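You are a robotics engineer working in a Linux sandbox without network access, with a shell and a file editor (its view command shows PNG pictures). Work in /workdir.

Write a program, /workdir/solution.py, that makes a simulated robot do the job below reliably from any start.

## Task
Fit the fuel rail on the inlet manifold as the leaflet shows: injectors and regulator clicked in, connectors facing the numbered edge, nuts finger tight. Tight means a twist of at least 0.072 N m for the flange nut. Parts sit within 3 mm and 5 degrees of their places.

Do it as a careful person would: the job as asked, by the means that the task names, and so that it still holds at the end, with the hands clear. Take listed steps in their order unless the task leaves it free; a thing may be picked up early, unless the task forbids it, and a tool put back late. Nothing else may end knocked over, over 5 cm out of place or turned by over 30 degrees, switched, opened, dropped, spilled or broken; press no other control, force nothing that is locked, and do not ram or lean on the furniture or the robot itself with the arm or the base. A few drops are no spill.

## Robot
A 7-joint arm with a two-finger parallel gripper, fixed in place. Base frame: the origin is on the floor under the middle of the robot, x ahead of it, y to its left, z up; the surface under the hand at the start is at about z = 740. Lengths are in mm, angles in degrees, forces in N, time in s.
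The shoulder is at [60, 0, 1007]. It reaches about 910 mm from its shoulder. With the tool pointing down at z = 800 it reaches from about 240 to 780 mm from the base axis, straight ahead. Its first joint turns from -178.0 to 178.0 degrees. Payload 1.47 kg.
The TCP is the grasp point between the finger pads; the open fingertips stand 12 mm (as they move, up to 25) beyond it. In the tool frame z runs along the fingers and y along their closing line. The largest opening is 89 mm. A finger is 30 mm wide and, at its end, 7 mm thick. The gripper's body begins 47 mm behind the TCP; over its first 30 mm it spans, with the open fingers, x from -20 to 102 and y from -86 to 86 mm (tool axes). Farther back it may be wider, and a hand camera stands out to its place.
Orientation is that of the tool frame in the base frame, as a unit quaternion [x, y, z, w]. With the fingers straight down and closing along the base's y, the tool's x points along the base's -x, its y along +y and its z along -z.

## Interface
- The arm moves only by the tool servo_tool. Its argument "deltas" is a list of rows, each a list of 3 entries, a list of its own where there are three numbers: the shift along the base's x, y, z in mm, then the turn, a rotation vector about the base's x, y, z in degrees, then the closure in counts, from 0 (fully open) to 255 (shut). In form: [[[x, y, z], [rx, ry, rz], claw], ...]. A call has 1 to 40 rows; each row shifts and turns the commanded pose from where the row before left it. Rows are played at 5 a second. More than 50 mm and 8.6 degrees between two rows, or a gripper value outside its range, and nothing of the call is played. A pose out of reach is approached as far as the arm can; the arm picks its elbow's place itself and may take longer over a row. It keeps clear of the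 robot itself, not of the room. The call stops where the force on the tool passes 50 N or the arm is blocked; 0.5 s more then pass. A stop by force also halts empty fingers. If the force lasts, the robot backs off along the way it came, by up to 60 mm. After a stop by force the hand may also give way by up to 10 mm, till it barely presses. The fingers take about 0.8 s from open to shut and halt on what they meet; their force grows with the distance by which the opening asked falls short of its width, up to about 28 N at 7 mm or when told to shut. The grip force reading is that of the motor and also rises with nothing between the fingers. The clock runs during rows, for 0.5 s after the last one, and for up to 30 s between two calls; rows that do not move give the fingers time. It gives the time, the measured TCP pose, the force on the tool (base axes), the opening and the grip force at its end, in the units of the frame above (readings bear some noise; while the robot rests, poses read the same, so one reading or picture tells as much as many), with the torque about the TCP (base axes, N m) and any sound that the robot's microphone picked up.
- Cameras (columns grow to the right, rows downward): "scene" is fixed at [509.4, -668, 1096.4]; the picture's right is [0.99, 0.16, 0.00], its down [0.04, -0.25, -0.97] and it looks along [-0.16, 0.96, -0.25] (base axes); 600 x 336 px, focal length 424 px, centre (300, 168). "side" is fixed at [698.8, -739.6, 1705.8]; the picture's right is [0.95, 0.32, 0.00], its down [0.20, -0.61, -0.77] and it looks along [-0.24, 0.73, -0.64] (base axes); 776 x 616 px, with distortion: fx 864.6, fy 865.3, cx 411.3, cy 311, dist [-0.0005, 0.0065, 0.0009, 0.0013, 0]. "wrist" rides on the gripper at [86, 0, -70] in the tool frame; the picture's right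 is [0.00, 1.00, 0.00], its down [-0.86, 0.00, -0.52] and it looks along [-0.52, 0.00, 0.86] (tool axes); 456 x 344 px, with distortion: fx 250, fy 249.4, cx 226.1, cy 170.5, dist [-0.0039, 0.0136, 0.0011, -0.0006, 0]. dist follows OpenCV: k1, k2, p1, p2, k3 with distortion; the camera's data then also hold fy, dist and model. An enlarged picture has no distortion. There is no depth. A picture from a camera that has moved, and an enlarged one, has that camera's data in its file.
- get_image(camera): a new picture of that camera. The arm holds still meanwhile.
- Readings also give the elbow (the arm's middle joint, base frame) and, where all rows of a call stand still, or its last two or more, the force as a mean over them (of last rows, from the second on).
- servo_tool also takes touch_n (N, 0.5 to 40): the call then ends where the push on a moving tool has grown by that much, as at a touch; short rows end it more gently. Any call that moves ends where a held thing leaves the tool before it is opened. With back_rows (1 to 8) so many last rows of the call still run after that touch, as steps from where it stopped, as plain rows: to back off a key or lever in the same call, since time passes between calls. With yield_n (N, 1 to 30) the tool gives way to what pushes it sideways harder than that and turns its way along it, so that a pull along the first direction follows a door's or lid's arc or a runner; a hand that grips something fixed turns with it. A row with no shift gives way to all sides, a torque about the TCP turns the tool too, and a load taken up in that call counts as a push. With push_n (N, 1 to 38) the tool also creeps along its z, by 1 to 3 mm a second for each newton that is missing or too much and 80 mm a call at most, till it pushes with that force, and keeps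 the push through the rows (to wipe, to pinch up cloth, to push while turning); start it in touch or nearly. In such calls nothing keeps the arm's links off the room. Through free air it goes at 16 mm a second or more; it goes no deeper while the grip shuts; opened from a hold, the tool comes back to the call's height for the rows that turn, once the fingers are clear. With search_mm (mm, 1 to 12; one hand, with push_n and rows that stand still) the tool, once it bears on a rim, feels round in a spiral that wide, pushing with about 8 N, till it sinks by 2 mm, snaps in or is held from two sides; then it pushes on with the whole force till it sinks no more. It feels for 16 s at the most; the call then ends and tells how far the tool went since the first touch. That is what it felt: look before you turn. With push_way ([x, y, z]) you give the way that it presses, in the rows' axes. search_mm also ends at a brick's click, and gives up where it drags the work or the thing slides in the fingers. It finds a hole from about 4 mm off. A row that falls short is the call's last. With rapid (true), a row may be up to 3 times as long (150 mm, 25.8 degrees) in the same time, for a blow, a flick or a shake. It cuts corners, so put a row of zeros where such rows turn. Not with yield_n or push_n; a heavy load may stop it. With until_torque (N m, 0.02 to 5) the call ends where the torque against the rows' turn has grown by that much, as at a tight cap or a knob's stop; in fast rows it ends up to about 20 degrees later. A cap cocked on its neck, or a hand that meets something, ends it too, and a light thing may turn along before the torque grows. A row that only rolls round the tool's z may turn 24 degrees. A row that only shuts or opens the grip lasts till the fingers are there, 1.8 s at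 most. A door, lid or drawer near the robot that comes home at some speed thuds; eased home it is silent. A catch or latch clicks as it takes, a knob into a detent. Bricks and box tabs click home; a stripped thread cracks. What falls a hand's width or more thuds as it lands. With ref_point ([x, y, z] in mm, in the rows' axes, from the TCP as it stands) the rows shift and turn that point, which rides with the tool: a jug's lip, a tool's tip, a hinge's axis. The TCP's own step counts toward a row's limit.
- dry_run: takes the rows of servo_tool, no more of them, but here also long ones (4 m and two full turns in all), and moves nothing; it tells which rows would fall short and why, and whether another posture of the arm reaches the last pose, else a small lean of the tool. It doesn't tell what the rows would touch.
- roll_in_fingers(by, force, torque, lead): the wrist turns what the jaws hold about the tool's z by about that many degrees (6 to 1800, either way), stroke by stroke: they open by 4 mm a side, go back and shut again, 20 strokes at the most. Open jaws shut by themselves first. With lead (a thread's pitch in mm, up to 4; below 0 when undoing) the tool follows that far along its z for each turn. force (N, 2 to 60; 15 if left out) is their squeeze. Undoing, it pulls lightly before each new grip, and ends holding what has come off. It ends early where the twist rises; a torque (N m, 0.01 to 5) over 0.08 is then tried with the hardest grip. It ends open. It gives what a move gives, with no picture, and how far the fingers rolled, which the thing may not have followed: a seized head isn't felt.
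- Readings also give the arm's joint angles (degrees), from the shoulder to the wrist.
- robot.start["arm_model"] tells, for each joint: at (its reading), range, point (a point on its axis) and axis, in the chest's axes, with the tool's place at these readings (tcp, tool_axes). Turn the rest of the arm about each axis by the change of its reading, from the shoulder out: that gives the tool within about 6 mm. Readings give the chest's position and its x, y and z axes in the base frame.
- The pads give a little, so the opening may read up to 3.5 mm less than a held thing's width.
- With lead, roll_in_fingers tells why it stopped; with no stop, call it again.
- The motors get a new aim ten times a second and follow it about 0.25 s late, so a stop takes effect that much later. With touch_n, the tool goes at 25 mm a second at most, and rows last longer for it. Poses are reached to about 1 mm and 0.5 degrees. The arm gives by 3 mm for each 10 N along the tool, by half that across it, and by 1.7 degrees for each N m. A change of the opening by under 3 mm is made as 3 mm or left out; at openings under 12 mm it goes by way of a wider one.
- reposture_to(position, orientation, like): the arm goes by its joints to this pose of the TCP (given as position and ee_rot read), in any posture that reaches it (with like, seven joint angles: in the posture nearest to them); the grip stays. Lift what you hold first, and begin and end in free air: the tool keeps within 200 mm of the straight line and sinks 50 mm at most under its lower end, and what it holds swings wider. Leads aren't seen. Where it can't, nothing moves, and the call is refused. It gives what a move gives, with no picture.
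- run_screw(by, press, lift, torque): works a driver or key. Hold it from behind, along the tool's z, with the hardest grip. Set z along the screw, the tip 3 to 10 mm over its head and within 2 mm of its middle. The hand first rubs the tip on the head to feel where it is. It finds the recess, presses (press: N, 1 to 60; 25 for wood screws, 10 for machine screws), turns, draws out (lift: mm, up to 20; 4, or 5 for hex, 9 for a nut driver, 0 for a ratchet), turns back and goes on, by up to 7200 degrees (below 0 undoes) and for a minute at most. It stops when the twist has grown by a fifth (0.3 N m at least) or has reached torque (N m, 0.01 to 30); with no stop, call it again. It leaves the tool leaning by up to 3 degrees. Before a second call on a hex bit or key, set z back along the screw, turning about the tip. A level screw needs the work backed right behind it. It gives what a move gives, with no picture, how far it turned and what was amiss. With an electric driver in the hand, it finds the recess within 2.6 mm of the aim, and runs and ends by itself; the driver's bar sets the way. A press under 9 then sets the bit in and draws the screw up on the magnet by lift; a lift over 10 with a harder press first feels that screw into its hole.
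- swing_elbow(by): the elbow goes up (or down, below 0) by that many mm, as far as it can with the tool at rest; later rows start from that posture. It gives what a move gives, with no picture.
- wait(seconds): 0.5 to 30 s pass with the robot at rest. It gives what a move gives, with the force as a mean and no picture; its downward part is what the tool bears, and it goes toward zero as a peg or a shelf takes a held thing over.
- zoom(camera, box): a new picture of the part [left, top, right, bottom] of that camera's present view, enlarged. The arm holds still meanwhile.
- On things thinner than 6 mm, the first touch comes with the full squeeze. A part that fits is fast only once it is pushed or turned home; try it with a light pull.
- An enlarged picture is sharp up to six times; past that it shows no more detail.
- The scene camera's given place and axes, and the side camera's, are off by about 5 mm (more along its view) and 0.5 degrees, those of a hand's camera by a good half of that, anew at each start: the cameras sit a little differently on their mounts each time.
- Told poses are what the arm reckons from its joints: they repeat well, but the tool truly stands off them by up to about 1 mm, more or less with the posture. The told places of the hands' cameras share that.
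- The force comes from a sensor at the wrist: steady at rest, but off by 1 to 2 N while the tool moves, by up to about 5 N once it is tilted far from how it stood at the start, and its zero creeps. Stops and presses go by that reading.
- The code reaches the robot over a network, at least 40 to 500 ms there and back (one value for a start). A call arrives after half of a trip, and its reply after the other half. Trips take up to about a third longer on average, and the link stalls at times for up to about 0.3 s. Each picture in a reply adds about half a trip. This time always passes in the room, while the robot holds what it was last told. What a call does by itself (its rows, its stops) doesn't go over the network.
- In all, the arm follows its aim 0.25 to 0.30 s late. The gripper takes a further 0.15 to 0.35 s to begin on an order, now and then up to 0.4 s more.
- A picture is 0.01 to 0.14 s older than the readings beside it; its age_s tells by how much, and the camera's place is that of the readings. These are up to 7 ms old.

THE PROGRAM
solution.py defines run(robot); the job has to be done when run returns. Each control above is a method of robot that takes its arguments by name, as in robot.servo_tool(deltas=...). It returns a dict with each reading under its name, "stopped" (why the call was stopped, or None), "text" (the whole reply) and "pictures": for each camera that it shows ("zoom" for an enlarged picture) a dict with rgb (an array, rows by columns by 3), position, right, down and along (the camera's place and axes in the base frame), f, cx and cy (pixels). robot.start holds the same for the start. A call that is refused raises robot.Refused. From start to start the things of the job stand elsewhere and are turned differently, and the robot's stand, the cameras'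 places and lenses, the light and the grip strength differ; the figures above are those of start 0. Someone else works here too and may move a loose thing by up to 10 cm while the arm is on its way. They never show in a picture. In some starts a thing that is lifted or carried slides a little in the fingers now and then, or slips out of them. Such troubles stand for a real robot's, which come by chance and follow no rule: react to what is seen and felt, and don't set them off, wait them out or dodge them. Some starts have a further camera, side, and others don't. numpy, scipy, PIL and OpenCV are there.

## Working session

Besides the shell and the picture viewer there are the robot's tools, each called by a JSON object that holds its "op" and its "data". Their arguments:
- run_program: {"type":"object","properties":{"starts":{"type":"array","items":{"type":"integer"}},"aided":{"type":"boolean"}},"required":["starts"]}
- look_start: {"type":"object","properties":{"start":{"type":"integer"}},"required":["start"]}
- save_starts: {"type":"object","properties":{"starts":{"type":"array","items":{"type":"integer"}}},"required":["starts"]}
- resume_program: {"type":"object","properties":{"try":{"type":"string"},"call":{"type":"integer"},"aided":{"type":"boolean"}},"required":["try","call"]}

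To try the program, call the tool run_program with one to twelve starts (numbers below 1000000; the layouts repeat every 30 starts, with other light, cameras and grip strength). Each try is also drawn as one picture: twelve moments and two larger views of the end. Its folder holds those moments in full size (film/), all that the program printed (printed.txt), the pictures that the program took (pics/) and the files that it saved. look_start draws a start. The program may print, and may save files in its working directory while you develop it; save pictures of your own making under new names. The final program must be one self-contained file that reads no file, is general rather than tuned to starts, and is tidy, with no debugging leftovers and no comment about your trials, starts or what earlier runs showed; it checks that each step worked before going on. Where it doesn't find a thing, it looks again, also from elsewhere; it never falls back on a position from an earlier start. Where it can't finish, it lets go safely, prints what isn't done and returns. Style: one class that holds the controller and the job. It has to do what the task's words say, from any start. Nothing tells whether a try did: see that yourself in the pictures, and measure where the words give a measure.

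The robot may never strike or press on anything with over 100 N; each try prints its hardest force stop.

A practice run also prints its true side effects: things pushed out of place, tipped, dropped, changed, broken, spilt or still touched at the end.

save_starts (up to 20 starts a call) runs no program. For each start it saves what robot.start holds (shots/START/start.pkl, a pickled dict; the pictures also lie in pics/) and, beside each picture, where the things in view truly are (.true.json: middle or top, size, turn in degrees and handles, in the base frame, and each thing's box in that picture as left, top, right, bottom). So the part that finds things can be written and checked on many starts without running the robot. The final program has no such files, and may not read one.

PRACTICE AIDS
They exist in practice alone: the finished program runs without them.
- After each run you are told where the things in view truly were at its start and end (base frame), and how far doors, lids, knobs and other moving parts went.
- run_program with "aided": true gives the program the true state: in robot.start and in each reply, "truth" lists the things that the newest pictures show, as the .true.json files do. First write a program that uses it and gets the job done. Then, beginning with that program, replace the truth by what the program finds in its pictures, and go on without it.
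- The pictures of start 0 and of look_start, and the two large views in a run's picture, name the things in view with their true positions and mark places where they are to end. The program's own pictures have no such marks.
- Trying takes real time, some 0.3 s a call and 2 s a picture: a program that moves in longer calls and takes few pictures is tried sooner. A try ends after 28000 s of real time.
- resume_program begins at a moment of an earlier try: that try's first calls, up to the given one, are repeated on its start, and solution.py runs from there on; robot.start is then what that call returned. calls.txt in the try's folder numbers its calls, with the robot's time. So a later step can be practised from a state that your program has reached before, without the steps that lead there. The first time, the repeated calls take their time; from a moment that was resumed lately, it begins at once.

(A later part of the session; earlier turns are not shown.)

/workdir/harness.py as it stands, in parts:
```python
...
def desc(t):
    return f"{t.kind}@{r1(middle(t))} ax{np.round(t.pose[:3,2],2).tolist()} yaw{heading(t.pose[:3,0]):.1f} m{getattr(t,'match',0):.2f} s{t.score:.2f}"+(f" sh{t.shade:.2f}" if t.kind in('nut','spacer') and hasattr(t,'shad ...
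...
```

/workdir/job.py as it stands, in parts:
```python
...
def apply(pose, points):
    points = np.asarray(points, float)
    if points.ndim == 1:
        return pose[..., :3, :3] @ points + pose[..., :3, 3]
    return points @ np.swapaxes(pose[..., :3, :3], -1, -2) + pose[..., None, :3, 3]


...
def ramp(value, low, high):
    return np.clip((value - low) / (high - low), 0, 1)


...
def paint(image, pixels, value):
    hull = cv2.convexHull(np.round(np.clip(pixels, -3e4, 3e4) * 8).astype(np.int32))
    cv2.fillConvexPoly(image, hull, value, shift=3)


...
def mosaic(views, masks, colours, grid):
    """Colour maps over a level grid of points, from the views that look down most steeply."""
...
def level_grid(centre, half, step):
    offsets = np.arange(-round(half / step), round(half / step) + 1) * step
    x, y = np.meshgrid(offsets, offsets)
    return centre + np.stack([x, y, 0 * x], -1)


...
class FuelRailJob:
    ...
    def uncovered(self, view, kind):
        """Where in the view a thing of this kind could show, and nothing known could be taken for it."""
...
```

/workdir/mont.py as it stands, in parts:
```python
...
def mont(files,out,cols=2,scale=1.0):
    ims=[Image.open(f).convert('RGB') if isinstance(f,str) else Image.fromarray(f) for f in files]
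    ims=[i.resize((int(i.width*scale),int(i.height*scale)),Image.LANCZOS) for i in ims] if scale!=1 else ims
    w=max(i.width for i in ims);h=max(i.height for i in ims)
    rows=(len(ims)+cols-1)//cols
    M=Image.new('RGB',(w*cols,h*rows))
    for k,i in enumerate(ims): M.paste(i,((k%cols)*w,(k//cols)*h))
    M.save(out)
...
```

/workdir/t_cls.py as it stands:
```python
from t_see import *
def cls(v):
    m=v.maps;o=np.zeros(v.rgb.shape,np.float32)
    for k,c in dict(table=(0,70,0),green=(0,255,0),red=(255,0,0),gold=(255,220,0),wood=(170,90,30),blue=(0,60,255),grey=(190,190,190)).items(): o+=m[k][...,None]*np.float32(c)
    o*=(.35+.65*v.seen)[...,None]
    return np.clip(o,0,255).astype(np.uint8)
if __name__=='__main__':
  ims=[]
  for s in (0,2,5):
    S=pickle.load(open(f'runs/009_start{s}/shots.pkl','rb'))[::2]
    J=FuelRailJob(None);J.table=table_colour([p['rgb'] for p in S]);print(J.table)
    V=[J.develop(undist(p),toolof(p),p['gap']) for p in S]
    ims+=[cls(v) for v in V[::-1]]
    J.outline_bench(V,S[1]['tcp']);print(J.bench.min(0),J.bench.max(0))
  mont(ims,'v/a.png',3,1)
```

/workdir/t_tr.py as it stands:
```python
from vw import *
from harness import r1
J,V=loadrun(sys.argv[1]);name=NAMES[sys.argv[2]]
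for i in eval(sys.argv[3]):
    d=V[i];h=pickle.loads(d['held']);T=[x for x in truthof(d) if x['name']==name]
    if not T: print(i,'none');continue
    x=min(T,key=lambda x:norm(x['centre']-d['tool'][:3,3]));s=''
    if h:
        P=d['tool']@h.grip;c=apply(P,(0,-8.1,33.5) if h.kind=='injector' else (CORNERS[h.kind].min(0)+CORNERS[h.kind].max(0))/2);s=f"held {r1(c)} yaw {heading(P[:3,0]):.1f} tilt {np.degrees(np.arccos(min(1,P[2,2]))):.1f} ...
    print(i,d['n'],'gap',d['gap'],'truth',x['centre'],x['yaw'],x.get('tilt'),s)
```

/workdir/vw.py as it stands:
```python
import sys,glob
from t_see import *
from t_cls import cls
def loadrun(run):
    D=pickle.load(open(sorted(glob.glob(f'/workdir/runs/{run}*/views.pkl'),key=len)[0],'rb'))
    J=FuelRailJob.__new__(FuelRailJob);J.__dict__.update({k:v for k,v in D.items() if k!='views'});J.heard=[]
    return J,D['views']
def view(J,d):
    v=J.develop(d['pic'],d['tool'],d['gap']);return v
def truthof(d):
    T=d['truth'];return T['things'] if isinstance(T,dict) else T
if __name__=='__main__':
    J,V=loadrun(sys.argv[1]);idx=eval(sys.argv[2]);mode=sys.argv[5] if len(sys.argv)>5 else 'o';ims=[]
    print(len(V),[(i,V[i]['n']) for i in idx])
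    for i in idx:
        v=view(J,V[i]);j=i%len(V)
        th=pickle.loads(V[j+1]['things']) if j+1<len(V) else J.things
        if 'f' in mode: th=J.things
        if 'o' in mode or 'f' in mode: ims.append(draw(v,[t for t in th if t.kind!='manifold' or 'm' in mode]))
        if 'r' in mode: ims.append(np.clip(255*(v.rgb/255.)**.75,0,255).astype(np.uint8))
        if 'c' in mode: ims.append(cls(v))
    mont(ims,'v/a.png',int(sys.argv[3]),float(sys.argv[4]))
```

{"op": "run_program", "data": {"starts": [7,3,9,12], "aided": true}}

```text
start 7: the program ran to its end; ended at 1276 s after 552 calls; force stops 0; side effects: none; picture: runs/015_start7/film.png
truly, at the start (base frame, mm): fuel rail middle [457.0, -62.0, 762.0], turned -100.0 degrees; rail spacer middle [672.0, -292.0, 750.0], turned 34.0 degrees; rail spacer middle [668.0, -240.0, 750.0], turned -82.0 degrees; fuel injector middle [622.0, 238.0, 750.0], turned 57.0 degrees; fuel injector middle [363.0, 204.0, 750.0], turned 89.0 degrees; fuel injector middle [386.0, 352.0, 750.0], turned -111.0 degrees; fuel injector middle [635.0, 185.0, 750.0], turned 16.0 degrees; pressure regulator middle [476.0, -325.0, 761.0], turned 28.0 degrees; flange nut middle [435.0, -331.0, 745.0], turned -166.0 degrees; flange nut middle [551.0, -453.0, 745.0], turned -37.0 degrees; fuel rail leaflet middle [827.0, 34.0, 873.0], turned -94.0 degrees; injector block middle [500.0, 290.0, 751.0], turned -90.0 degrees
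truly, at the end (base frame, mm): fuel rail middle [457.0, -62.0, 762.0], turned -100.0 degrees; rail spacer middle [552.0, 46.0, 843.0], turned 88.0 degrees; rail spacer middle [668.0, -240.0, 750.0], turned -82.0 degrees; fuel injector middle [513.0, -98.0, 806.0], turned -90.0 degrees; fuel injector middle [513.0, -2.0, 806.0], turned -90.0 degrees; fuel injector middle [513.0, 94.0, 806.0], turned -89.0 degrees; fuel injector middle [513.0, -194.0, 805.0], turned -90.0 degrees; pressure regulator middle [476.0, -325.0, 761.0], turned 28.0 degrees; flange nut middle [435.0, -331.0, 745.0], turned -166.0 degrees; flange nut middle [551.0, -453.0, 745.0], turned -37.0 degrees; regulator block middle [600.0, -380.0, 751.0], turned -90.0 degrees
[48] Trying again: the injector slipped.
[49] Trying again: the injector slipped.
[149] Trying again: the fingers missed the injector.
[334] Trying again: the injector slipped.
[371] Trying again: the injector slipped.
[494] Trying again: the spacer is not where it was seen.
[513] Trying again: no spacer can be taken.
[532] Trying again: no spacer can be taken.
[552] Trying again: no spacer can be taken.
Traceback (most recent call last):
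  File "/workdir/harness.py", line 66, in guard
    try: f()
         ~^^
  File "/workdir/job.py", line 1267, in run
    self.attempt(self.fit_spacer, stud)
    ~~~~~~~~~~~~^^^^^^^^^^^^^^^^^^^^^^^
  File "/workdir/job.py", line 1257, in attempt
    raise RuntimeError('gave up')
RuntimeError: gave up

real 883 calls 552 pics 148 cpu 142

start 3: the program ran to its end; ended at 1382 s after 605 calls; force stops 0; side effects: none; picture: runs/015_start3/film.png
truly, at the start (base frame, mm): fuel rail middle [398.0, 122.0, 762.0], turned 100.0 degrees; rail spacer middle [531.0, -239.0, 750.0], turned -145.0 degrees; rail spacer middle [765.0, -118.0, 750.0], turned -178.0 degrees; fuel injector middle [604.0, 446.0, 750.0], turned 104.0 degrees; fuel injector middle [358.0, 483.0, 750.0], turned 67.0 degrees; fuel injector middle [398.0, 588.0, 750.0], turned 169.0 degrees; fuel injector middle [629.0, 493.0, 750.0], turned 118.0 degrees; pressure regulator middle [371.0, -151.0, 761.0], turned -47.0 degrees; flange nut middle [307.0, 41.0, 745.0], turned 21.0 degrees; flange nut middle [377.0, -215.0, 745.0], turned 62.0 degrees
truly, at the end (base frame, mm): fuel rail middle [536.0, 164.0, 850.0], turned -90.0 degrees; rail spacer middle [553.0, 54.0, 843.0], turned -149.0 degrees; fuel injector middle [513.0, 102.0, 806.0], turned -90.0 degrees; fuel injector middle [513.0, 294.0, 806.0], turned -90.0 degrees; fuel injector middle [513.0, 6.0, 806.0], turned -90.0 degrees; fuel injector middle [513.0, 198.0, 806.0], turned -91.0 degrees; pressure regulator middle [371.0, -151.0, 761.0], turned -47.0 degrees; flange nut middle [307.0, 41.0, 745.0], turned 21.0 degrees; flange nut middle [377.0, -215.0, 745.0], turned 62.0 degrees
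[66] Trying again: the injector slipped.
[67] Trying again: the injector slipped.
[404] Trying again: no clear way for the hand.
[454] Trying again: the spacer is not where it was seen.
[522] Trying again: the nut is not where it was seen.
[551] Trying again: the nut is not where it was seen.
[579] Trying again: the nut is not where it was seen.
[605] Trying again: the nut is not where it was seen.
Traceback (most recent call last):
  File "/workdir/harness.py", line 66, in guard
    try: f()
         ~^^
  File "/workdir/job.py", line 1270, in run
    self.attempt(self.fit_nut, stud)
    ~~~~~~~~~~~~^^^^^^^^^^^^^^^^^^^^
  File "/workdir/job.py", line 1257, in attempt
    raise RuntimeError('gave up')
RuntimeError: gave up

real 985 calls 605 pics 153 cpu 157

start 9: the program ran to its end; ended at 713 s after 306 calls; force stops 0; side effects: none; picture: runs/015_start9/film.png
truly, at the start (base frame, mm): fuel rail middle [366.0, 308.0, 762.0], turned 127.0 degrees; rail spacer middle [311.0, 225.0, 750.0], turned -178.0 degrees; rail spacer middle [632.0, 330.0, 750.0], turned -152.0 degrees; fuel injector middle [153.0, 510.0, 750.0], turned 73.0 degrees; fuel injector middle [212.0, 724.0, 750.0], turned 93.0 degrees; fuel injector middle [442.0, 608.0, 750.0], turned 48.0 degrees; fuel injector middle [85.0, 526.0, 750.0], turned -161.0 degrees; pressure regulator middle [526.0, 86.0, 761.0], turned 172.0 degrees; flange nut middle [627.0, 135.0, 745.0], turned 90.0 degrees; flange nut middle [653.0, 80.0, 745.0], turned -163.0 degrees; injector block middle [143.0, 608.0, 751.0], turned -47.0 degrees
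truly, at the end (base frame, mm): fuel rail middle [366.0, 308.0, 762.0], turned 127.0 degrees; rail spacer middle [311.0, 225.0, 750.0], turned -178.0 degrees; rail spacer middle [632.0, 330.0, 750.0], turned -152.0 degrees; fuel injector middle [432.0, 364.0, 806.0], turned -46.0 degrees; fuel injector middle [364.0, 432.0, 806.0], turned -45.0 degrees; fuel injector middle [296.0, 500.0, 806.0], turned -45.0 degrees; pressure regulator middle [526.0, 86.0, 761.0], turned 172.0 degrees; flange nut middle [627.0, 135.0, 745.0], turned 90.0 degrees; flange nut middle [653.0, 80.0, 745.0], turned -163.0 degrees; injector block middle [142.0, 608.0, 751.0], turned -47.0 degrees
[240] Trying again: no injector can be taken.
[263] Trying again: no injector can be taken.
[285] Trying again: no injector can be taken.
[306] Trying again: no injector can be taken.
Traceback (most recent call last):
  File "/workdir/harness.py", line 66, in guard
    try: f()
         ~^^
  File "/workdir/job.py", line 1265, in run
    self.attempt(self.fit_injector, boss)
    ~~~~~~~~~~~~^^^^^^^^^^^^^^^^^^^^^^^^^
  File "/workdir/job.py", line 1257, in attempt
    raise RuntimeError('gave up')
RuntimeError: gave up

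real 542 calls 306 pics 85 cpu 79

start 12: the program ran to its end; ended at 822 s after 423 calls; force stops 0; side effects: none; picture: runs/015_start12/film.png
truly, at the start (base frame, mm): fuel rail middle [352.0, -33.0, 762.0], turned -89.0 degrees; rail spacer middle [286.0, -239.0, 750.0], turned 129.0 degrees; rail spacer middle [419.0, -111.0, 750.0], turned 43.0 degrees; fuel injector middle [380.0, 8.0, 750.0], turned -6.0 degrees; fuel injector middle [259.0, 108.0, 750.0], turned 118.0 degrees; fuel injector middle [366.0, 370.0, 750.0], turned -21.0 degrees; fuel injector middle [500.0, 411.0, 750.0], turned -7.0 degrees; pressure regulator middle [442.0, -335.0, 761.0], turned -124.0 degrees; flange nut middle [313.0, -348.0, 745.0], turned 156.0 degrees; flange nut middle [577.0, -419.0, 745.0], turned -69.0 degrees; regulator block middle [526.0, -333.0, 751.0], turned -66.0 degrees
truly, at the end (base frame, mm): fuel rail middle [352.0, -33.0, 762.0], turned -89.0 degrees; rail spacer middle [286.0, -239.0, 750.0], turned 129.0 degrees; rail spacer middle [504.0, 46.0, 843.0], turned 34.0 degrees; fuel injector middle [463.0, -2.0, 806.0], turned -91.0 degrees; fuel injector middle [463.0, -194.0, 806.0], turned -91.0 degrees; fuel injector middle [463.0, -98.0, 806.0], turned -89.0 degrees; fuel injector middle [463.0, 94.0, 806.0], turned -89.0 degrees; pressure regulator middle [442.0, -335.0, 761.0], turned -124.0 degrees; flange nut middle [313.0, -348.0, 745.0], turned 156.0 degrees; flange nut middle [577.0, -419.0, 745.0], turned -69.0 degrees; injector block middle [451.0, 293.0, 751.0], turned -89.0 degrees
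[326] Trying again: the spacer is not where it was seen.
[364] Trying again: no spacer can be taken.
[383] Trying again: no spacer can be taken.
[403] Trying again: no spacer can be taken.
[423] Trying again: no spacer can be taken.
Traceback (most recent call last):
  File "/workdir/harness.py", line 66, in guard
    try: f()
         ~^^
  File "/workdir/job.py", line 1267, in run
    self.attempt(self.fit_spacer, stud)
    ~~~~~~~~~~~~^^^^^^^^^^^^^^^^^^^^^^^
  File "/workdir/job.py", line 1257, in attempt
    raise RuntimeError('gave up')
RuntimeError: gave up

real 635 calls 423 pics 110 cpu 84
```

```bash
cd /workdir; c(){ sed -e 's/examine //; s/injector/inj/g; s/ m0.00//; s/, /,/g; s/  */ /g' runs/$1/log.txt | cut -c1-150; }; c 015_start3 | sed -n '4,30p'; echo ...; c 015_start3 | awk '/fit_spacer/{f=1} f' | head -52
```

```text
[32 67s] >> fit_inj [-144.8,0.0,45.0]
[41 104s] inj@[355.0,477.0,750.5] ax[0.92,-0.4,-0.0] yaw66.3 m0.89 s0.88
[41 104s] plan 54.8 True
[47 117s] take inj gap 37.2 w 37.4 cost 9.1 z [-0.05,-0.11,-0.99] err [0.0,0.4,0.2]
[53 138s] put_down [0.3,-0.2,0.1]
[59 154s] inj@[466.4,-293.4,750.5] ax[-0.81,-0.59,0.0] yaw-53.7 s0.88
[59 154s] plan 26.2 False
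[65 166s] take inj gap 37.2 w 37.4 cost 12.6 z [0.14,0.24,-0.96] err [0.2,-0.1,0.8]
[66 168s] ! stopped in row 4: the held thing left the tool; the commande None [] [471.3,-303.3,812.7] F [0.0,0.1,0.2] gap 23.7
[66 168s] Trying again: the inj slipped.
[67 170s] Trying again: the inj slipped.
[88 207s] survey inj2 reg1 rai1 reg3 inj1 inj0 inj0 inj0 spa304 spa1 spa1 nut2 nut247 nut1 nut253
[88 207s] >> fit_inj [-144.8,0.0,45.0]
[95 240s] inj@[472.3,-301.1,751.0] ax[-0.81,-0.58,-0.0] yaw-54.6 m0.88 s0.88
[95 240s] plan 52.0 True
[101 253s] take inj gap 37.2 w 37.4 cost 10.9 z [-0.08,0.11,-0.99] err [-0.0,-0.2,0.9]
[106 265s] put_down [-0.6,0.2,-0.4]
[111 276s] inj@[432.2,-334.7,750.5] ax[-0.82,-0.58,0.0] yaw-54.8 s0.91
[111 276s] plan 13.5 False
[117 295s] take inj gap 37.2 w 37.4 cost 10.4 z [0.53,0.41,-0.74] err [-0.4,-0.1,0.0]
[123 321s] ins [0.6 0.8 8.4] [ 0.2 0.1 -0.2] [0.2,0.3,0.4]
[124 325s] ins [ 0.7 0.2 -0.7] [ 0.4 0.1 -0.1] [-0.4,0.1,5.4]
[131 339s] inj@[525.6,480.6,784.0] ax[-0.0,-0.0,1.0] yaw-60.9 s0.85
[137 350s] take inj gap 21.3 w 21 cost 2.0 z [0.0,0.0,-1.0] err [0.4,-0.0,0.5]
[141 357s] find_ring [0.2,-1.1,0.0]
[145 365s] ins [-0.3 -0. 1.4] [-0.3 -0.2 0.1] [-0.1,0.7,0.5]
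[146 370s] ! snap [] [521.5,294.5,819.9] F [-1.3,0.1,20.0] gap 21.3
...
[391 926s] >> fit_spacer [-96.5,32.2,133.5]
[397 938s] spacer@[765.3,-117.5,750.0] ax[0.0,0.0,1.0] yaw6.3 m0.60 s0.44 sh0.32
[397 938s] plan 4.0 False
[403 949s] take spacer gap 18.9 w 19 cost 2.5 z [-0.0,-0.0,-1.0] err [1.0,-0.1,0.6]
[404 951s] Trying again: no clear way for the hand.
[411 970s] put_down [0.7,0.1,-0.2]
[429 1001s] survey inj1 reg1 rai1 reg4 spa1 spa217 spa262 nut3 nut241 nut246 nut1
[429 1001s] >> fit_spacer [-96.5,32.2,133.5]
[434 1021s] spacer@[598.7,-308.4,750.0] ax[0.0,0.0,1.0] yaw9.0 m0.75 s0.55 sh0.32
[434 1021s] plan 3.2 False
[440 1032s] take spacer gap 18.9 w 19 cost 1.7 z [-0.0,-0.0,-1.0] err [0.0,-0.3,-0.4]
[443 1040s] find_ring [0.1,-0.8,0.0]
[446 1046s] ins [ 0.5 -0.3 37.4] [-0. 0.1 -0.3] [-0.1,0.9,0.2]
[447 1050s] ins [-0.1 -0.7 2.6] [-0. 0.2 -0.3] [0.1,0.8,0.1]
[449 1053s] >> fit_spacer [96.5,32.2,133.5]
[454 1070s] None
[454 1070s] Trying again: the spacer is not where it was seen.
[474 1105s] survey inj1 reg1 rai1 reg4 spa303 spa1 nut2 nut241 nut1 nut253
[474 1105s] >> fit_spacer [96.5,32.2,133.5]
[481 1124s] spacer@[532.1,-238.5,750.0] ax[0.0,0.0,1.0] yaw3.4 m0.61 s0.57 sh0.49
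[481 1124s] plan 5.2 False
[488 1136s] take spacer gap 18.3 w 19 cost 3.8 z [-0.0,-0.0,-1.0] err [-0.1,-0.1,0.1]
[491 1142s] find_ring [-0.1,0.2,0.0]
[494 1152s] ins [ 0.5 0.4 -1.3] [-0.1 -0.1 0.2] [0.1,0.8,0.8]
[496 1156s] >> fit_rail
[501 1166s] rail@[413.9,124.9,761.9] ax[0.0,0.0,1.0] yaw100.6 m0.76 s0.91
[501 1166s] plan 10.0 False
[507 1177s] take rail gap 22.8 w 22 cost 8.8 z [0.0,0.0,-1.0] err [0.4,0.7,-0.2]
[511 1193s] ins [ 0.1 -0.3 6.3] [ 0. -0. -0.2] [-0.2,0.6,-3.4]
[512 1197s] ins [-0.6 -0.6 -0.4] [ 0.4 0.1 -0.1] [-0.8,0.4,4.6]
[513 1202s] press [] [ 0.2 0.2 -0.1] [ 0.1 -0.6 -0. ] [-3.4,0.4,18.8] [-0.07,0.18,0.1]
[515 1206s] pull True [ 0. -0.4 0.5] [4.7,1.6,-2.4]
[517 1211s] >> fit_nut [-96.5,32.2,133.5]
[522 1221s] None
[522 1221s] Trying again: the nut is not where it was seen.
[544 1259s] survey inj1 reg1 reg3 spa571 nut3 nut1 nut246 nut253
[544 1259s] >> fit_nut [-96.5,32.2,133.5]
[551 1276s] None
[551 1276s] Trying again: the nut is not where it was seen.
[572 1312s] survey inj1 reg1 reg3 spa570 nut3 nut1 nut253 nut242
[572 1312s] >> fit_nut [-96.5,32.2,133.5]
[579 1330s] None
[579 1330s] Trying again: the nut is not where it was seen.
[598 1363s] survey inj1 reg1 reg3 nut2 nut1 nut253
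[598 1363s] >> fit_nut [-96.5,32.2,133.5]
[605 1381s] None
[605 1381s] Trying again: the nut is not where it was seen.
```

```bash
cd /workdir; cat > t_tiny.py <<'EOF'
from t_fit import *
ims=[]
for run in ['015_start3','015_start7','015_start12']:
    J,V=loadrun(run);k=0
    for i,d in enumerate(V[:-1]):
        if d['gap']>80 and d['pic']['f']>900 and V[i+1]['pic']['f']>900 and V[i+1]['gap']>80 and d['n']>300 and V[i+1]['n']-d['n']<4:
            v=view(J,d);ims.append(np.clip(255*(v.rgb/255.)**.7,0,255).astype(np.uint8)[20:324,76:380]);print(run,i,d['n'],round(d['pic']['f']),[(x['name'],x['centre']) for x in truthof(d)])
mont(ims,'v/a.png',6,.85)
EOF
python3 t_tiny.py
```

```text
015_start3 91 395 1353 [('fuel rail', [398.0, 122.0, 762.0]), ('rail spacer', [531.0, -239.0, 750.0]), ('rail spacer', [765.0, -118.0, 750.0]), ('fuel injector', [513.0, 102.0, 806.0]), ('fuel injector', [513.0, 294.0, 806.0]), ('fuel injector', [513.0, 6.0, 806.0]), ('fuel injector', [513.0, 198.0, 806.0]), ('pressure regulator', [371.0, -151.0, 761.0]), ('flange nut', [307.0, 41.0, 745.0]), ('flange nut', [377.0, -215.0, 745.0]), ('fuel rail leaflet', [781.0, 152.0, 873.0]), ('regulator block', [600.0, -180.0, 751.0])]
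015_start3 106 452 1498 [('fuel rail', [398.0, 122.0, 762.0]), ('rail spacer', [531.0, -239.0, 750.0]), ('rail spacer', [553.0, 246.0, 843.0]), ('fuel injector', [513.0, 102.0, 806.0]), ('fuel injector', [513.0, 294.0, 806.0]), ('fuel injector', [513.0, 6.0, 806.0]), ('fuel injector', [513.0, 198.0, 806.0]), ('pressure regulator', [371.0, -151.0, 761.0]), ('flange nut', [307.0, 41.0, 745.0]), ('flange nut', [377.0, -215.0, 745.0]), ('regulator block', [600.0, -180.0, 751.0])]
015_start3 115 478 1043 [('fuel rail', [398.0, 122.0, 762.0]), ('rail spacer', [531.0, -239.0, 750.0]), ('rail spacer', [553.0, 246.0, 843.0]), ('fuel injector', [513.0, 102.0, 806.0]), ('fuel injector', [513.0, 294.0, 806.0]), ('fuel injector', [513.0, 6.0, 806.0]), ('fuel injector', [513.0, 198.0, 806.0]), ('pressure regulator', [371.0, -151.0, 761.0]), ('flange nut', [307.0, 41.0, 745.0]), ('flange nut', [377.0, -215.0, 745.0]), ('regulator block', [600.0, -180.0, 751.0])]
015_start3 124 520 1218 [('fuel rail', [536.0, 164.0, 850.0]), ('rail spacer', [553.0, 54.0, 843.0]), ('rail spacer', [553.0, 246.0, 843.0]), ('fuel injector', [513.0, 102.0, 806.0]), ('fuel injector', [513.0, 294.0, 806.0]), ('fuel injector', [513.0, 6.0, 806.0]), ('fuel injector', [513.0, 198.0, 806.0]), ('pressure regulator', [371.0, -151.0, 761.0]), ('flange nut', [307.0, 41.0, 745.0]), ('flange nut', [377.0, -215.0, 745.0]), ('regulator block', [600.0, -180.0, 751.0]), ('drive gear', [578.0, -760.0, 773.0])]
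015_start3 133 548 1215 [('fuel rail', [536.0, 164.0, 850.0]), ('rail spacer', [553.0, 54.0, 843.0]), ('rail spacer', [553.0, 246.0, 843.0]), ('fuel injector', [513.0, 102.0, 806.0]), ('fuel injector', [513.0, 294.0, 806.0]), ('fuel injector', [513.0, 6.0, 806.0]), ('fuel injector', [513.0, 198.0, 806.0]), ('pressure regulator', [371.0, -151.0, 761.0]), ('flange nut', [307.0, 41.0, 745.0]), ('flange nut', [377.0, -215.0, 745.0]), ('regulator block', [600.0, -180.0, 751.0])]
015_start3 142 576 966 [('fuel rail', [536.0, 164.0, 850.0]), ('rail spacer', [553.0, 54.0, 843.0]), ('rail spacer', [553.0, 246.0, 843.0]), ('fuel injector', [513.0, 102.0, 806.0]), ('fuel injector', [513.0, 294.0, 806.0]), ('fuel injector', [513.0, 6.0, 806.0]), ('fuel injector', [513.0, 198.0, 806.0]), ('pressure regulator', [371.0, -151.0, 761.0]), ('flange nut', [307.0, 41.0, 745.0]), ('flange nut', [377.0, -215.0, 745.0]), ('regulator block', [600.0, -180.0, 751.0]), ('drive gear', [578.0, -760.0, 773.0])]
015_start3 151 602 1212 [('fuel rail', [536.0, 164.0, 850.0]), ('rail spacer', [553.0, 54.0, 843.0]), ('rail spacer', [553.0, 246.0, 843.0]), ('fuel injector', [513.0, 102.0, 806.0]), ('fuel injector', [513.0, 294.0, 806.0]), ('fuel injector', [513.0, 6.0, 806.0]), ('fuel injector', [513.0, 198.0, 806.0]), ('pressure regulator', [371.0, -151.0, 761.0]), ('flange nut', [307.0, 41.0, 745.0]), ('flange nut', [377.0, -215.0, 745.0]), ('regulator block', [600.0, -180.0, 751.0])]
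015_start7 120 470 1040 [('fuel rail', [457.0, -62.0, 762.0]), ('rail spacer', [672.0, -292.0, 750.0]), ('rail spacer', [668.0, -240.0, 750.0]), ('fuel injector', [513.0, -98.0, 806.0]), ('fuel injector', [513.0, -2.0, 806.0]), ('fuel injector', [513.0, 94.0, 806.0]), ('fuel injector', [513.0, -194.0, 805.0]), ('pressure regulator', [476.0, -325.0, 761.0]), ('flange nut', [435.0, -331.0, 745.0]), ('flange nut', [551.0, -453.0, 745.0]), ('regulator block', [600.0, -380.0, 751.0]), ('fuel rail leaflet', [827.0, 34.0, 873.0])]
015_start7 125 492 1038 [('fuel rail', [457.0, -62.0, 762.0]), ('rail spacer', [552.0, 46.0, 843.0]), ('rail spacer', [668.0, -240.0, 750.0]), ('fuel injector', [513.0, -98.0, 806.0]), ('fuel injector', [513.0, -2.0, 806.0]), ('fuel injector', [513.0, 94.0, 806.0]), ('fuel injector', [513.0, -194.0, 805.0]), ('pressure regulator', [476.0, -325.0, 761.0]), ('flange nut', [435.0, -331.0, 745.0]), ('flange nut', [551.0, -453.0, 745.0]), ('regulator block', [600.0, -380.0, 751.0]), ('fuel rail leaflet', [827.0, 34.0, 873.0])]
015_start12 75 323 1497 [('fuel rail', [352.0, -33.0, 762.0]), ('rail spacer', [286.0, -239.0, 750.0]), ('rail spacer', [419.0, -111.0, 750.0]), ('fuel injector', [463.0, -2.0, 806.0]), ('fuel injector', [463.0, -194.0, 806.0]), ('fuel injector', [463.0, -98.0, 806.0]), ('fuel injector', [463.0, 94.0, 806.0]), ('pressure regulator', [442.0, -335.0, 761.0]), ('flange nut', [313.0, -348.0, 745.0]), ('flange nut', [577.0, -419.0, 745.0]), ('regulator block', [526.0, -333.0, 751.0])]
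015_start12 84 348 1502 [('fuel rail', [352.0, -33.0, 762.0]), ('rail spacer', [286.0, -239.0, 750.0]), ('rail spacer', [419.0, -111.0, 750.0]), ('fuel injector', [463.0, -2.0, 806.0]), ('fuel injector', [463.0, -194.0, 806.0]), ('fuel injector', [463.0, -98.0, 806.0]), ('fuel injector', [463.0, 94.0, 806.0]), ('pressure regulator', [442.0, -335.0, 761.0]), ('flange nut', [313.0, -348.0, 745.0]), ('flange nut', [577.0, -419.0, 745.0]), ('regulator block', [526.0, -333.0, 751.0]), ('fuel rail leaflet', [781.0, -52.0, 873.0])]
```

View /workdir/v/a.png

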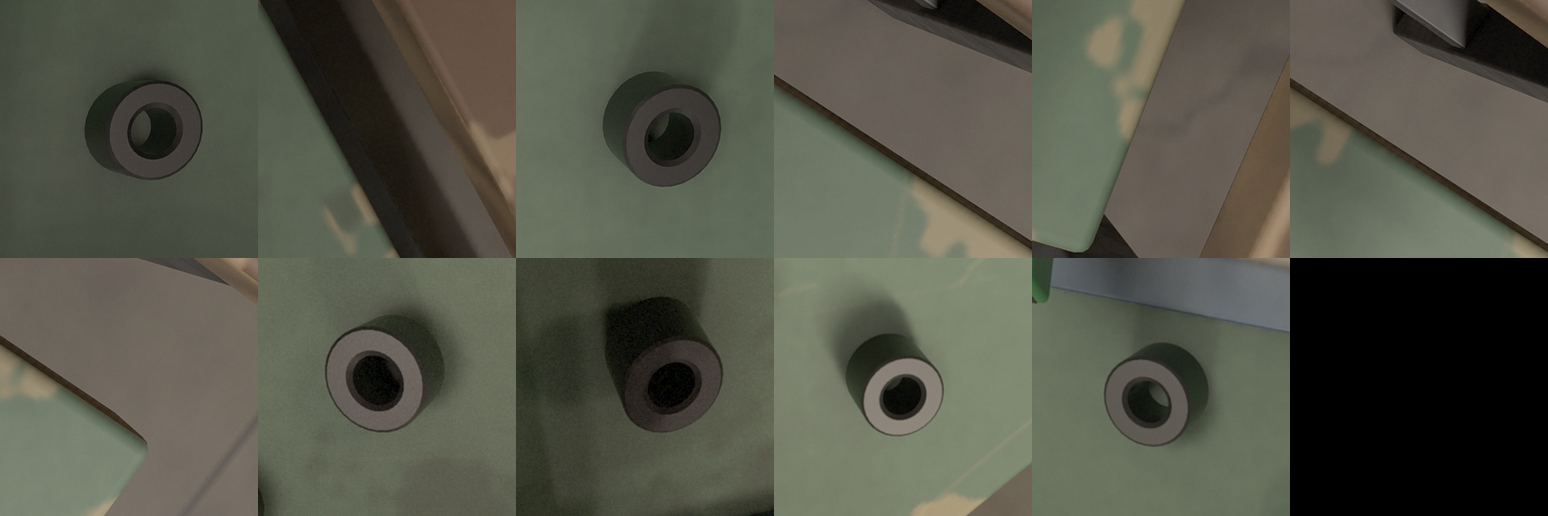

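```bash
cd /workdir; cat > t_sm.py <<'EOF'
from vw import *
from harness import desc,r1
def surveys(run):
    J,V=loadrun(run);k=[i for i,d in enumerate(V) if abs(d['tool'][2,3]-1060)<4 and d['pic']['f']<300]
    for a in range(0,len(k)-6,7):
        g=k[a:a+7]
        if g[-1]-g[0]!=6: continue
        W=[view(J,V[i]) for i in g];T=list({(t['name'],tuple(t['centre'])):t for i in g for t in truthof(V[i])}.values())
        J.things=pickle.loads(V[g[-1]+1]['things']) if g[-1]+1<len(V) else J.things
        yield J,W,T
if __name__=='__main__':
  ims=[]
  for run in ['015_start3','015_start7','015_start12','015_start9']:
    J,W,T=next(surveys(run))
    for t in T:
        if t['name'] in('flange nut','rail spacer'):
            c=np.array(t['centre']);g=level_grid(c,30,.5)
            for v in W: v.maps.update(r=v.rgb[...,0].astype(np.float32),g=v.rgb[...,1].astype(np.float32),b=v.rgb[...,2].astype(np.float32))
            m=mosaic(W,[v.seen for v in W],['r','g','b','grey','table'],g)
            ims.append(np.vstack([np.clip(255*(np.dstack([m['r'],m['g'],m['b']])/255)**.7,0,255),np.dstack([m['grey']*255,m['table']*120+m['grey']*135,m['grey']*255])]).astype(np.uint8))
  mont(ims,'v/a.png',16,.85)
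EOF
python3 t_sm.py
```

```text
(no output)
```

View /workdir/v/a.png

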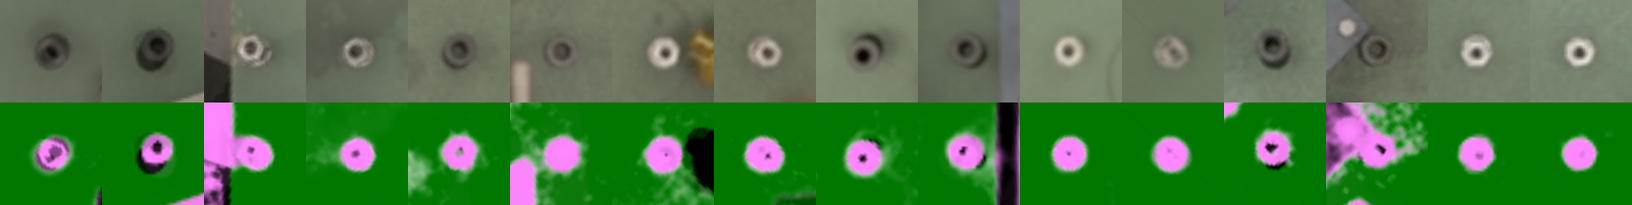

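```bash
cd /workdir; cat > t_sm2.py <<'EOF'
from t_sm import *
def spots(views,masks,grid,step):
    maps=mosaic(views,masks,['grey','grey tint','light'],grid)
    light=np.log(maps['light']+5);tint=maps['grey tint']
    def at(im,r,ang): return np.roll(im,np.int32(np.round(r/step*np.array([np.sin(ang),np.cos(ang)]))),(0,1))
    A=np.arange(16)*np.pi/8
    light=cv2.GaussianBlur(light,(0,0),1/step);tint=cv2.GaussianBlur(tint,(0,0),1/step)
    d=np.array([abs(at(light,6,a)-at(light,14,a))+3*np.clip(at(tint,6,a)-at(tint,14,a),0,.25) for a in A])
    grey=np.mean([at(maps['grey'],6,a) for a in A],0)
    sh=np.mean([at(light,6,a)-at(light,14,a) for a in A],0)
    return np.sort(d,0)[4]*ramp(grey,.2,.7),sh
if __name__=='__main__':
  for run in sys.argv[1:]:
    for n,(J,W,T) in enumerate(surveys(run)):
        if n>1: break
        t0=time.time();c=J.manifold.pose[:3,3];step=1.5;g=level_grid(np.array([c[0],c[1],752]),750,step)
        J.things=[t for t in J.things if t.kind not in TINY]
        S,sh=spots(W,[J.uncovered(v,'nut') for v in W],g,step);m=np.zeros_like(S);paint(m,(J.bench-g[0,0,:2])/step,1);S*=m;o=[]
        TT=[t for t in T if t['name'] in('flange nut','rail spacer') and t['centre'][2]<760]
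        for k in range(7):
            r,cc=np.unravel_index(S.argmax(),S.shape);p=g[r,cc];t=min(TT,key=lambda t:norm(p[:2]-t['centre'][:2]));e=norm(p[:2]-t['centre'][:2])
            o.append(f"{t['name'][-3:] if e<8 else '---'} {S.max():.2f}({sh[r,cc]:+.1f})");cv2.circle(S,(int(cc),int(r)),10,0,-1)
        print(run,len(TT),f'{time.time()-t0:.1f}s',' '.join(o))
EOF
python3 t_sm2.py 015_start3 015_start7 015_start12 015_start9 013_start3 013_start7 013_start12 013_start9 010
```

```text
015_start3 4 1.4s cer 1.06(-0.8) --- 0.89(+1.1) nut 0.79(+0.4) cer 0.73(-0.5) nut 0.67(+0.4) --- 0.63(+0.0) --- 0.59(+0.6)
015_start3 4 1.3s cer 1.06(-0.7) cer 0.75(-0.4) nut 0.71(+0.4) nut 0.71(+0.5) --- 0.63(+0.0) --- 0.47(+0.4) --- 0.45(-0.9)
015_start7 4 1.2s --- 1.17(+1.4) --- 1.12(+1.3) --- 1.12(+1.5) nut 1.04(+0.8) nut 0.93(+0.5) --- 0.74(-0.8) cer 0.68(-0.5)
015_start7 4 1.2s --- 1.53(+1.5) nut 1.03(+0.8) nut 0.89(+0.5) --- 0.84(+1.4) --- 0.84(+1.5) --- 0.74(+1.3) cer 0.67(-0.5)
015_start12 4 1.2s --- 0.85(+1.6) nut 0.83(+0.4) nut 0.73(+0.4) --- 0.72(-0.8) cer 0.64(-0.7) cer 0.54(-0.4) --- 0.51(+0.5)
015_start12 4 1.2s nut 0.85(+0.5) nut 0.75(+0.4) --- 0.74(-0.8) cer 0.67(-0.5) cer 0.65(-0.5) --- 0.58(+1.3) --- 0.47(-0.6)
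015_start9 4 1.2s nut 0.92(+0.6) nut 0.92(+0.6) cer 0.73(-0.6) --- 0.65(+1.3) cer 0.59(+0.0) --- 0.56(+0.3) --- 0.54(-0.8)
015_start9 4 1.3s nut 0.94(+0.6) nut 0.93(+0.6) cer 0.77(-0.6) --- 0.66(-0.7) --- 0.65(-0.9) --- 0.57(+0.3) cer 0.52(+0.1)
013_start3 4 1.2s cer 1.02(-0.7) cer 0.74(-0.4) nut 0.74(+0.4) nut 0.74(+0.5) --- 0.61(-0.1) --- 0.49(+0.6) --- 0.48(+0.7)
013_start3 4 1.3s cer 1.07(-0.7) nut 0.84(+0.5) nut 0.76(+0.5) cer 0.70(-0.4) --- 0.67(-0.0) --- 0.51(-1.0) --- 0.50(+0.6)
013_start7 4 1.2s --- 1.11(+1.4) nut 1.03(+0.8) --- 1.03(+1.5) --- 0.94(+0.7) nut 0.91(+0.5) cer 0.71(-0.5) --- 0.66(+1.2)
013_start7 4 1.3s --- 1.26(+1.5) --- 1.15(+1.1) nut 1.03(+0.8) nut 0.92(+0.5) cer 0.72(-0.4) --- 0.63(+1.2) --- 0.63(-0.8)
013_start12 4 1.3s nut 0.85(+0.5) nut 0.75(+0.4) cer 0.69(-0.6) --- 0.68(-0.8) cer 0.61(-0.4) --- 0.52(+1.4) --- 0.51(+0.7)
013_start12 4 1.3s nut 0.85(+0.5) nut 0.76(+0.4) --- 0.70(-0.8) cer 0.65(-0.5) --- 0.63(+1.5) cer 0.61(-0.5) --- 0.53(+0.8)
013_start9 4 1.2s --- 1.20(+1.4) nut 0.95(+0.6) nut 0.94(+0.6) cer 0.76(-0.6) --- 0.68(+1.3) --- 0.52(-0.9) --- 0.51(-0.5)
013_start9 4 1.3s nut 0.92(+0.6) nut 0.91(+0.6) --- 0.83(-0.7) cer 0.76(-0.6) --- 0.69(-0.8) cer 0.60(+0.1) --- 0.52(+0.3)
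010 4 1.3s --- 1.43(+1.6) nut 1.06(+0.8) --- 0.93(+1.4) nut 0.87(+0.5) --- 0.75(-0.8) cer 0.72(-0.5) --- 0.64(+1.3)
```

```bash
cd /workdir; python3 - <<'EOF'
s=open('t_sm2.py').read()
s=s.replace("['grey','grey tint','light']","['grey','grey tint','light','table']")
s=s.replace("abs(at(light,6,a)-at(light,14,a))+3*","np.minimum(abs(at(light,6,a)-at(light,14,a)),.4)+3*")
s=s.replace("np.sort(d,0)[4]*ramp(grey,.2,.7),sh","np.sort(d,0)[4]*ramp(grey,.2,.7)*ramp(np.mean([at(maps['table'],15,a) for a in A],0),.15,.55),sh")
open('t_sm2.py','w').write(s)
EOF
python3 t_sm2.py 015_start3 015_start7 015_start12 015_start9 013_start3 013_start7 013_start12 013_start9 010
```

```text
015_start3 4 1.8s cer 0.84(-0.6) nut 0.73(+0.4) cer 0.72(-0.5) nut 0.60(+0.4) --- 0.28(+0.2) --- 0.20(+0.1) --- 0.20(+0.3)
015_start3 4 1.5s cer 0.84(-0.5) cer 0.75(-0.4) nut 0.70(+0.4) nut 0.63(+0.3) --- 0.29(+0.2) --- 0.20(+0.3) --- 0.20(+0.3)
015_start7 4 1.4s nut 0.77(+0.5) nut 0.70(+0.7) cer 0.66(-0.4) cer 0.43(-0.1) --- 0.28(+0.6) --- 0.27(+0.1) --- 0.27(+0.3)
015_start7 4 1.5s nut 0.78(+0.5) nut 0.70(+0.8) cer 0.67(-0.3) cer 0.44(-0.1) --- 0.28(+0.1) --- 0.27(+0.0) --- 0.25(+0.5)
015_start12 4 1.5s nut 0.80(+0.4) nut 0.73(+0.4) cer 0.64(-0.6) cer 0.54(-0.4) --- 0.24(-0.7) --- 0.24(+0.6) --- 0.22(+0.7)
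015_start12 4 1.5s nut 0.81(+0.5) nut 0.75(+0.4) cer 0.65(-0.5) cer 0.61(-0.5) --- 0.28(+0.5) --- 0.25(-0.7) --- 0.22(+0.7)
015_start9 4 1.5s nut 0.79(+0.6) nut 0.76(+0.5) cer 0.65(-0.6) --- 0.42(+0.3) cer 0.42(+0.3) --- 0.28(+0.1) --- 0.27(+0.2)
015_start9 4 1.5s nut 0.79(+0.6) nut 0.79(+0.6) cer 0.66(-0.5) cer 0.42(+0.1) --- 0.35(+0.3) --- 0.30(+0.2) --- 0.27(+0.1)
013_start3 4 1.4s cer 0.82(-0.5) cer 0.74(-0.4) nut 0.72(+0.4) nut 0.59(+0.5) --- 0.28(+0.2) --- 0.23(+0.3) --- 0.20(+0.3)
013_start3 4 1.5s cer 0.85(-0.6) nut 0.72(+0.5) cer 0.70(-0.4) nut 0.60(+0.3) --- 0.26(+0.1) --- 0.20(+0.3) --- 0.19(+0.1)
013_start7 4 1.5s nut 0.78(+0.5) cer 0.69(-0.5) nut 0.67(+0.8) cer 0.45(-0.1) --- 0.28(+0.1) --- 0.25(+0.2) --- 0.24(+0.5)
013_start7 4 1.5s nut 0.78(+0.5) cer 0.71(-0.4) nut 0.69(+0.8) cer 0.47(-0.1) --- 0.28(+0.1) --- 0.27(+0.3) --- 0.24(+0.0)
013_start12 4 1.4s nut 0.81(+0.5) nut 0.75(+0.4) cer 0.64(-0.5) cer 0.60(-0.4) --- 0.33(+0.7) --- 0.26(-0.6) --- 0.24(+0.7)
013_start12 4 1.5s nut 0.81(+0.5) nut 0.76(+0.4) cer 0.64(-0.5) cer 0.58(-0.4) --- 0.35(+0.8) --- 0.26(-0.6) --- 0.22(-0.0)
013_start9 4 1.5s nut 0.80(+0.6) nut 0.78(+0.6) cer 0.74(-0.6) cer 0.40(+0.0) --- 0.39(+0.3) --- 0.32(+0.2) --- 0.30(+0.0)
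013_start9 4 1.5s nut 0.78(+0.6) nut 0.77(+0.6) cer 0.69(-0.2) cer 0.45(+0.1) --- 0.36(+0.3) --- 0.30(+0.2) --- 0.29(-0.5)
010 4 1.5s nut 0.77(+0.5) nut 0.71(+0.8) cer 0.71(-0.4) cer 0.47(-0.1) --- 0.25(+0.1) --- 0.24(+0.6) --- 0.23(+0.2)
```

```bash
cd /workdir; c(){ sed -e 's/examine //; s/injector/inj/g; s/ m0.00//; s/, /,/g; s/  */ /g' runs/$1/log.txt | cut -c1-130; }; c 015_start7 | grep -v "survey\|find_ring\|snap\|press\|pull\|inj@" | sed -n '3,62p' | cut -d' ' -f1,3- | tr '\n' ';' | sed 's/ cost [0-9.]* z/ z/g; s/err \[[^]]*\]//g' ; echo; c 015_start9 | grep "survey\|plan" | tr '\n' ';'; python3 t_tr.py 015_start7 injector "range(16,120)" | grep held | awk '{print $1,$2,$4,"yaw",$9-$16,"tilt",$10,$18,$20,$21,$22}' | tr '\n' ';' | sed 's/, /,/g'
```

```text
[31 >> fit_inj [-144.8,0.0,45.0];[41 plan 15.4 False;[47 take inj gap 37.2 w 37.4 z [-0.5,-0.04,-0.86] ;[48 ! stopped in row 4: the held thing left the tool; the commande None [] [369.7,205.6,811.6] F [0.5,-0.5,1.3] gap 25.9;[48 Trying again: the inj slipped.;[49 Trying again: the inj slipped.;[69 >> fit_inj [-144.8,0.0,45.0];[76 plan 53.9 True;[82 take inj gap 66.7 w 67 z [0.08,-0.49,-0.87] ;[87 put_down [0.1,-0.2,-0.4];[93 plan 20.1 False;[100 take inj gap 37.2 w 37.4 z [0.49,-0.12,-0.86] ;[104 ins [-0.1 -0.5 1. ] [0.3 0. 0.2] [0.9,1.1,0.1];[119 take inj gap 21.1 w 21 z [0.0,-0.0,-1.0] ;[125 ins [ 0.6 -0.1 10.2] [ 0. -0.1 -0.2] [0.1,-0.7,-0.4];[126 ins [ 0.9 -0.5 1.6] [ 0. -0.3 -0. ] [-0.2,-1.2,5.2];[136 off [0.4 0.1 0.2] -1.7;[136 >> fit_inj [-48.2,0.0,45.0];[143 plan 22.2 False;[149 Trying again: the fingers missed the inj.;[168 >> fit_inj [-48.2,0.0,45.0];[175 plan 25.4 False;[181 take inj gap 37.2 w 37.4 z [-0.12,0.49,-0.86] ;[186 ins [ 0.7 -0.1 10.3] [-0.2 0. -0.1] [1.6,1.6,-0.6];[187 ins [0.9 0.5 0.1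] [-0.9 0.1 -0. ] [1.1,1.6,4.8];[202 take inj gap 21.1 w 21 z [0.0,-0.0,-1.0] ;[208 ins [0.2 0.1 1.5] [-0.1 -0.5 -0.3] [0.5,-0.6,0.9];[218 off [0.2 0.3 0.2] -0.7;[218 >> fit_inj [48.2,0.0,45.0];[225 plan 54.0 True;[231 take inj gap 66.7 w 67 z [-0.0,0.0,-1.0] ;[236 put_down [0.3,-0.2,-0.2];[241 plan 14.7 False;[248 take inj gap 37.2 w 37.4 z [-0.35,0.58,-0.74] ;[252 ins [-0.4 0.7 10.3] [-0.1 -0.1 -0.3] [1.1,-0.4,1.7];[253 ins [-0.4 0.5 0.4] [-0.1 -0. -0.3] [1.5,-0.1,5.7];[266 take inj gap 21.1 w 21 z [0.0,0.0,-1.0] ;[272 ins [ 1.4 -0.1 6.5] [ 0. 0.1 -0.3] [0.6,0.2,-0.1];[273 ins [ 1.8 -0.1 1. ] [ 0. -0. -0.3] [0.0,-0.3,5.9];[284 off [0.5 0.2 0.1] 0.4;[284 >> fit_inj [144.8,0.0,45.0];[292 plan 55.6 True;[298 take inj gap 20.9 w 21 z [0.07,0.02,-1.0] ;[303 put_down [0.2,0.4,0.1];[308 plan 52.4 True;[314 take inj gap 66.7 w 67 z [-0.06,-0.25,-0.97] ;[319 put_down [-0.1,-0.3,-0.1];[325 plan 27.6 False;[332 take inj gap 37.2 w 37.4 z [0.27,0.03,-0.96] ;[334 ! stopped in row 6: the held thing left the tool; the commande None [] [393.8,425.4,814.4] F [0.1,0.5,-0.3] gap 0.0;[334 Trying again: the inj slipped.;[355 >> fit_inj [144.8,0.0,45.0];[363 plan 27.2 False;[370 take inj gap 37.2 w 37.4 z [0.28,-0.02,-0.96] ;[371 ! stopped in row 4: the held thing left the tool; the commande None [] [358.1,438.8,812.5] F [-0.1,0.1,-0.5] gap 0.0;[371 Trying again: the inj slipped.;[392 >> fit_inj [144.8,0.0,45.0];[402 plan 24.3 False;[409 take inj gap 37.2 w 37.4 z [0.25,-0.12,-0.96] ;[415 ins [ 0.2 -0.7 9.6] [-0.1 -0.1 0.1] [1.9,1.8,-1.1];
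[32 69s] survey inj1 reg1 rai3 reg1 inj2 inj2 inj1 inj1 spa2 spa2 nut0 nut0 nut962 nut528;[40 98s] plan 29.2 False;[92 211s] plan 58.2 True;[111 262s] plan 51.7 True;[127 301s] plan 13.7 False;[180 427s] plan 56.1 True;[197 462s] plan 25.3 False;[260 604s] survey inj1 reg1 rai3 reg1 inj1 spa2 spa2 spa393 nut1 nut1 nut988 nut462;[283 652s] survey inj1 reg1 rai2 reg3 inj1 spa1 spa2 nut1 nut1;[304 700s] survey inj1 reg1 rai2 reg1 inj1 spa6 spa2 spa396 nut0 nut0;17 47 37.2 yaw 3.7 tilt 90 90.2 [0.9,-0.4,-0.0];28 82 66.7 yaw 4.5 tilt 90 90.3 [-0.2,-1.5,-0.1];31 100 37.2 yaw 4.5 tilt 90 90.3 [-0.3,-0.1,0.1];32 103 37.2 yaw -0.7 tilt 1 0.6 [-0.4,0.8,-0.3];35 119 21.1 yaw 1.6 tilt 1 0.0 [0.3,0.3,-0.6];36 122 21.1 yaw 0.8 tilt 1 0.3 [0.1,0.4,-1.0];37 124 21.1 yaw 1.1 tilt 1 0.2 [0.3,-0.4,-0.7];53 181 37.2 yaw -1.5 tilt 90 89.8 [-0.6,-0.6,0.2];54 185 37.2 yaw -0.9 tilt 1 0.5 [0.1,0.3,0.3];57 202 21.1 yaw 0 tilt 0 0.6 [0.7,0.1,-1.3];58 205 21.1 yaw -0.3 tilt 1 0.5 [0.7,0.6,-0.5];59 207 21.1 yaw 0.2 tilt 0 0.2 [-0.2,-0.0,-0.2];65 231 66.7 yaw 1.4 tilt 90 89.7 [-0.7,0.2,-0.1];68 248 37.2 yaw -0.5 tilt 90 89.9 [-0.2,-1.2,0.2];69 251 37.2 yaw -0.3 tilt 0 0.2 [0.7,0.6,0.4];72 266 21.1 yaw -0.2 tilt 0 0.2 [0.3,-1.1,-0.8];73 269 21.1 yaw -0.2 tilt 0 0.5 [-0.6,-0.4,0.2];74 271 21.1 yaw 0.2 tilt 0 0.4 [-1.0,-0.5,0.1];80 298 20.9 yaw 179.7 tilt 90 90.0 [0.2,-1.2,-1.1];83 314 66.7 yaw 4.1 tilt 90 90.2 [-0.0,-0.4,0.3];86 332 37.2 yaw 0.4 tilt 90 90.0 [-0.2,0.1,0.3];97 370 37.2 yaw -2.4 tilt 90 90.0 [-0.1,-0.0,0.4];108 409 37.2 yaw 0.6 tilt 90 89.9 [0.4,-0.0,0.5];109 414 37.2 yaw -0.1 tilt 0 0.2 [-0.3,1.3,-0.7];112 429 21.6 yaw 0.2 tilt 1 0.4 [-0.6,-0.1,0.3];113 433 21.1 yaw 0.2 tilt 1 0.4 [-0.4,0.3,-0.6];114 436 20.9 yaw 8.8 tilt 1 0.2 [0.2,-1.8,-0.2];117 456 21.1 yaw -0.2 tilt 0 0.9 [-0.4,0.3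,-0.2];
```

```bash
cd /workdir; cat > t_top.py <<'EOF'
from t_sm import *
def top(J,W,T=None,half=620,step=1.6,things=None):
    c=J.manifold.pose[:3,3]-J.manifold.pose[:3,1]*30;g=level_grid(np.array([c[0],c[1],750]),half,step)
    for v in W: v.maps.update(r=v.rgb[...,0].astype(np.float32),g=v.rgb[...,1].astype(np.float32),b=v.rgb[...,2].astype(np.float32))
    m=mosaic(W,[v.seen for v in W],['r','g','b'],g);im=np.ascontiguousarray(np.clip(255*(np.dstack([m['r'],m['g'],m['b']])/255)**.6,0,255).astype(np.uint8))
    px=lambda p:np.int32((np.asarray(p)[...,:2]-g[0,0,:2])/step)
    for t in things or J.things:
        for s in SHAPES[t.kind]: cv2.polylines(im,[cv2.convexHull(px(apply(t.pose,s.corners)))],True,(255,255,0),1)
    cv2.polylines(im,[px(J.bench)],True,(0,255,255),1);cv2.circle(im,px(J.shoulder).tolist(),int(725/step),(255,0,0),1)
    return np.ascontiguousarray(np.rot90(im[::-1]))
if __name__=='__main__':
    J,W,T=list(surveys(sys.argv[1]))[int(sys.argv[2])];print([desc(t) for t in J.things if t.kind=='leaflet'],[t for t in T if 'leaflet' in t['name']])
    mont([top(J,W)],'v/a.png',1,1)
EOF
python3 t_top.py 015_start9 1
```

```text
['leaflet@[678.7, 576.1, 871.7] ax[-0.0, 0.0, 1.0] yaw-48.1 m0.00 s0.81'] [{'name': 'fuel rail leaflet', 'centre': [678.0, 576.0, 873.0], 'size': [420.0, 193.0, 265.0], 'yaw': -48.0, 'tilt': 0, 'foot_top_z': [740.0, 1005.0]}]
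```

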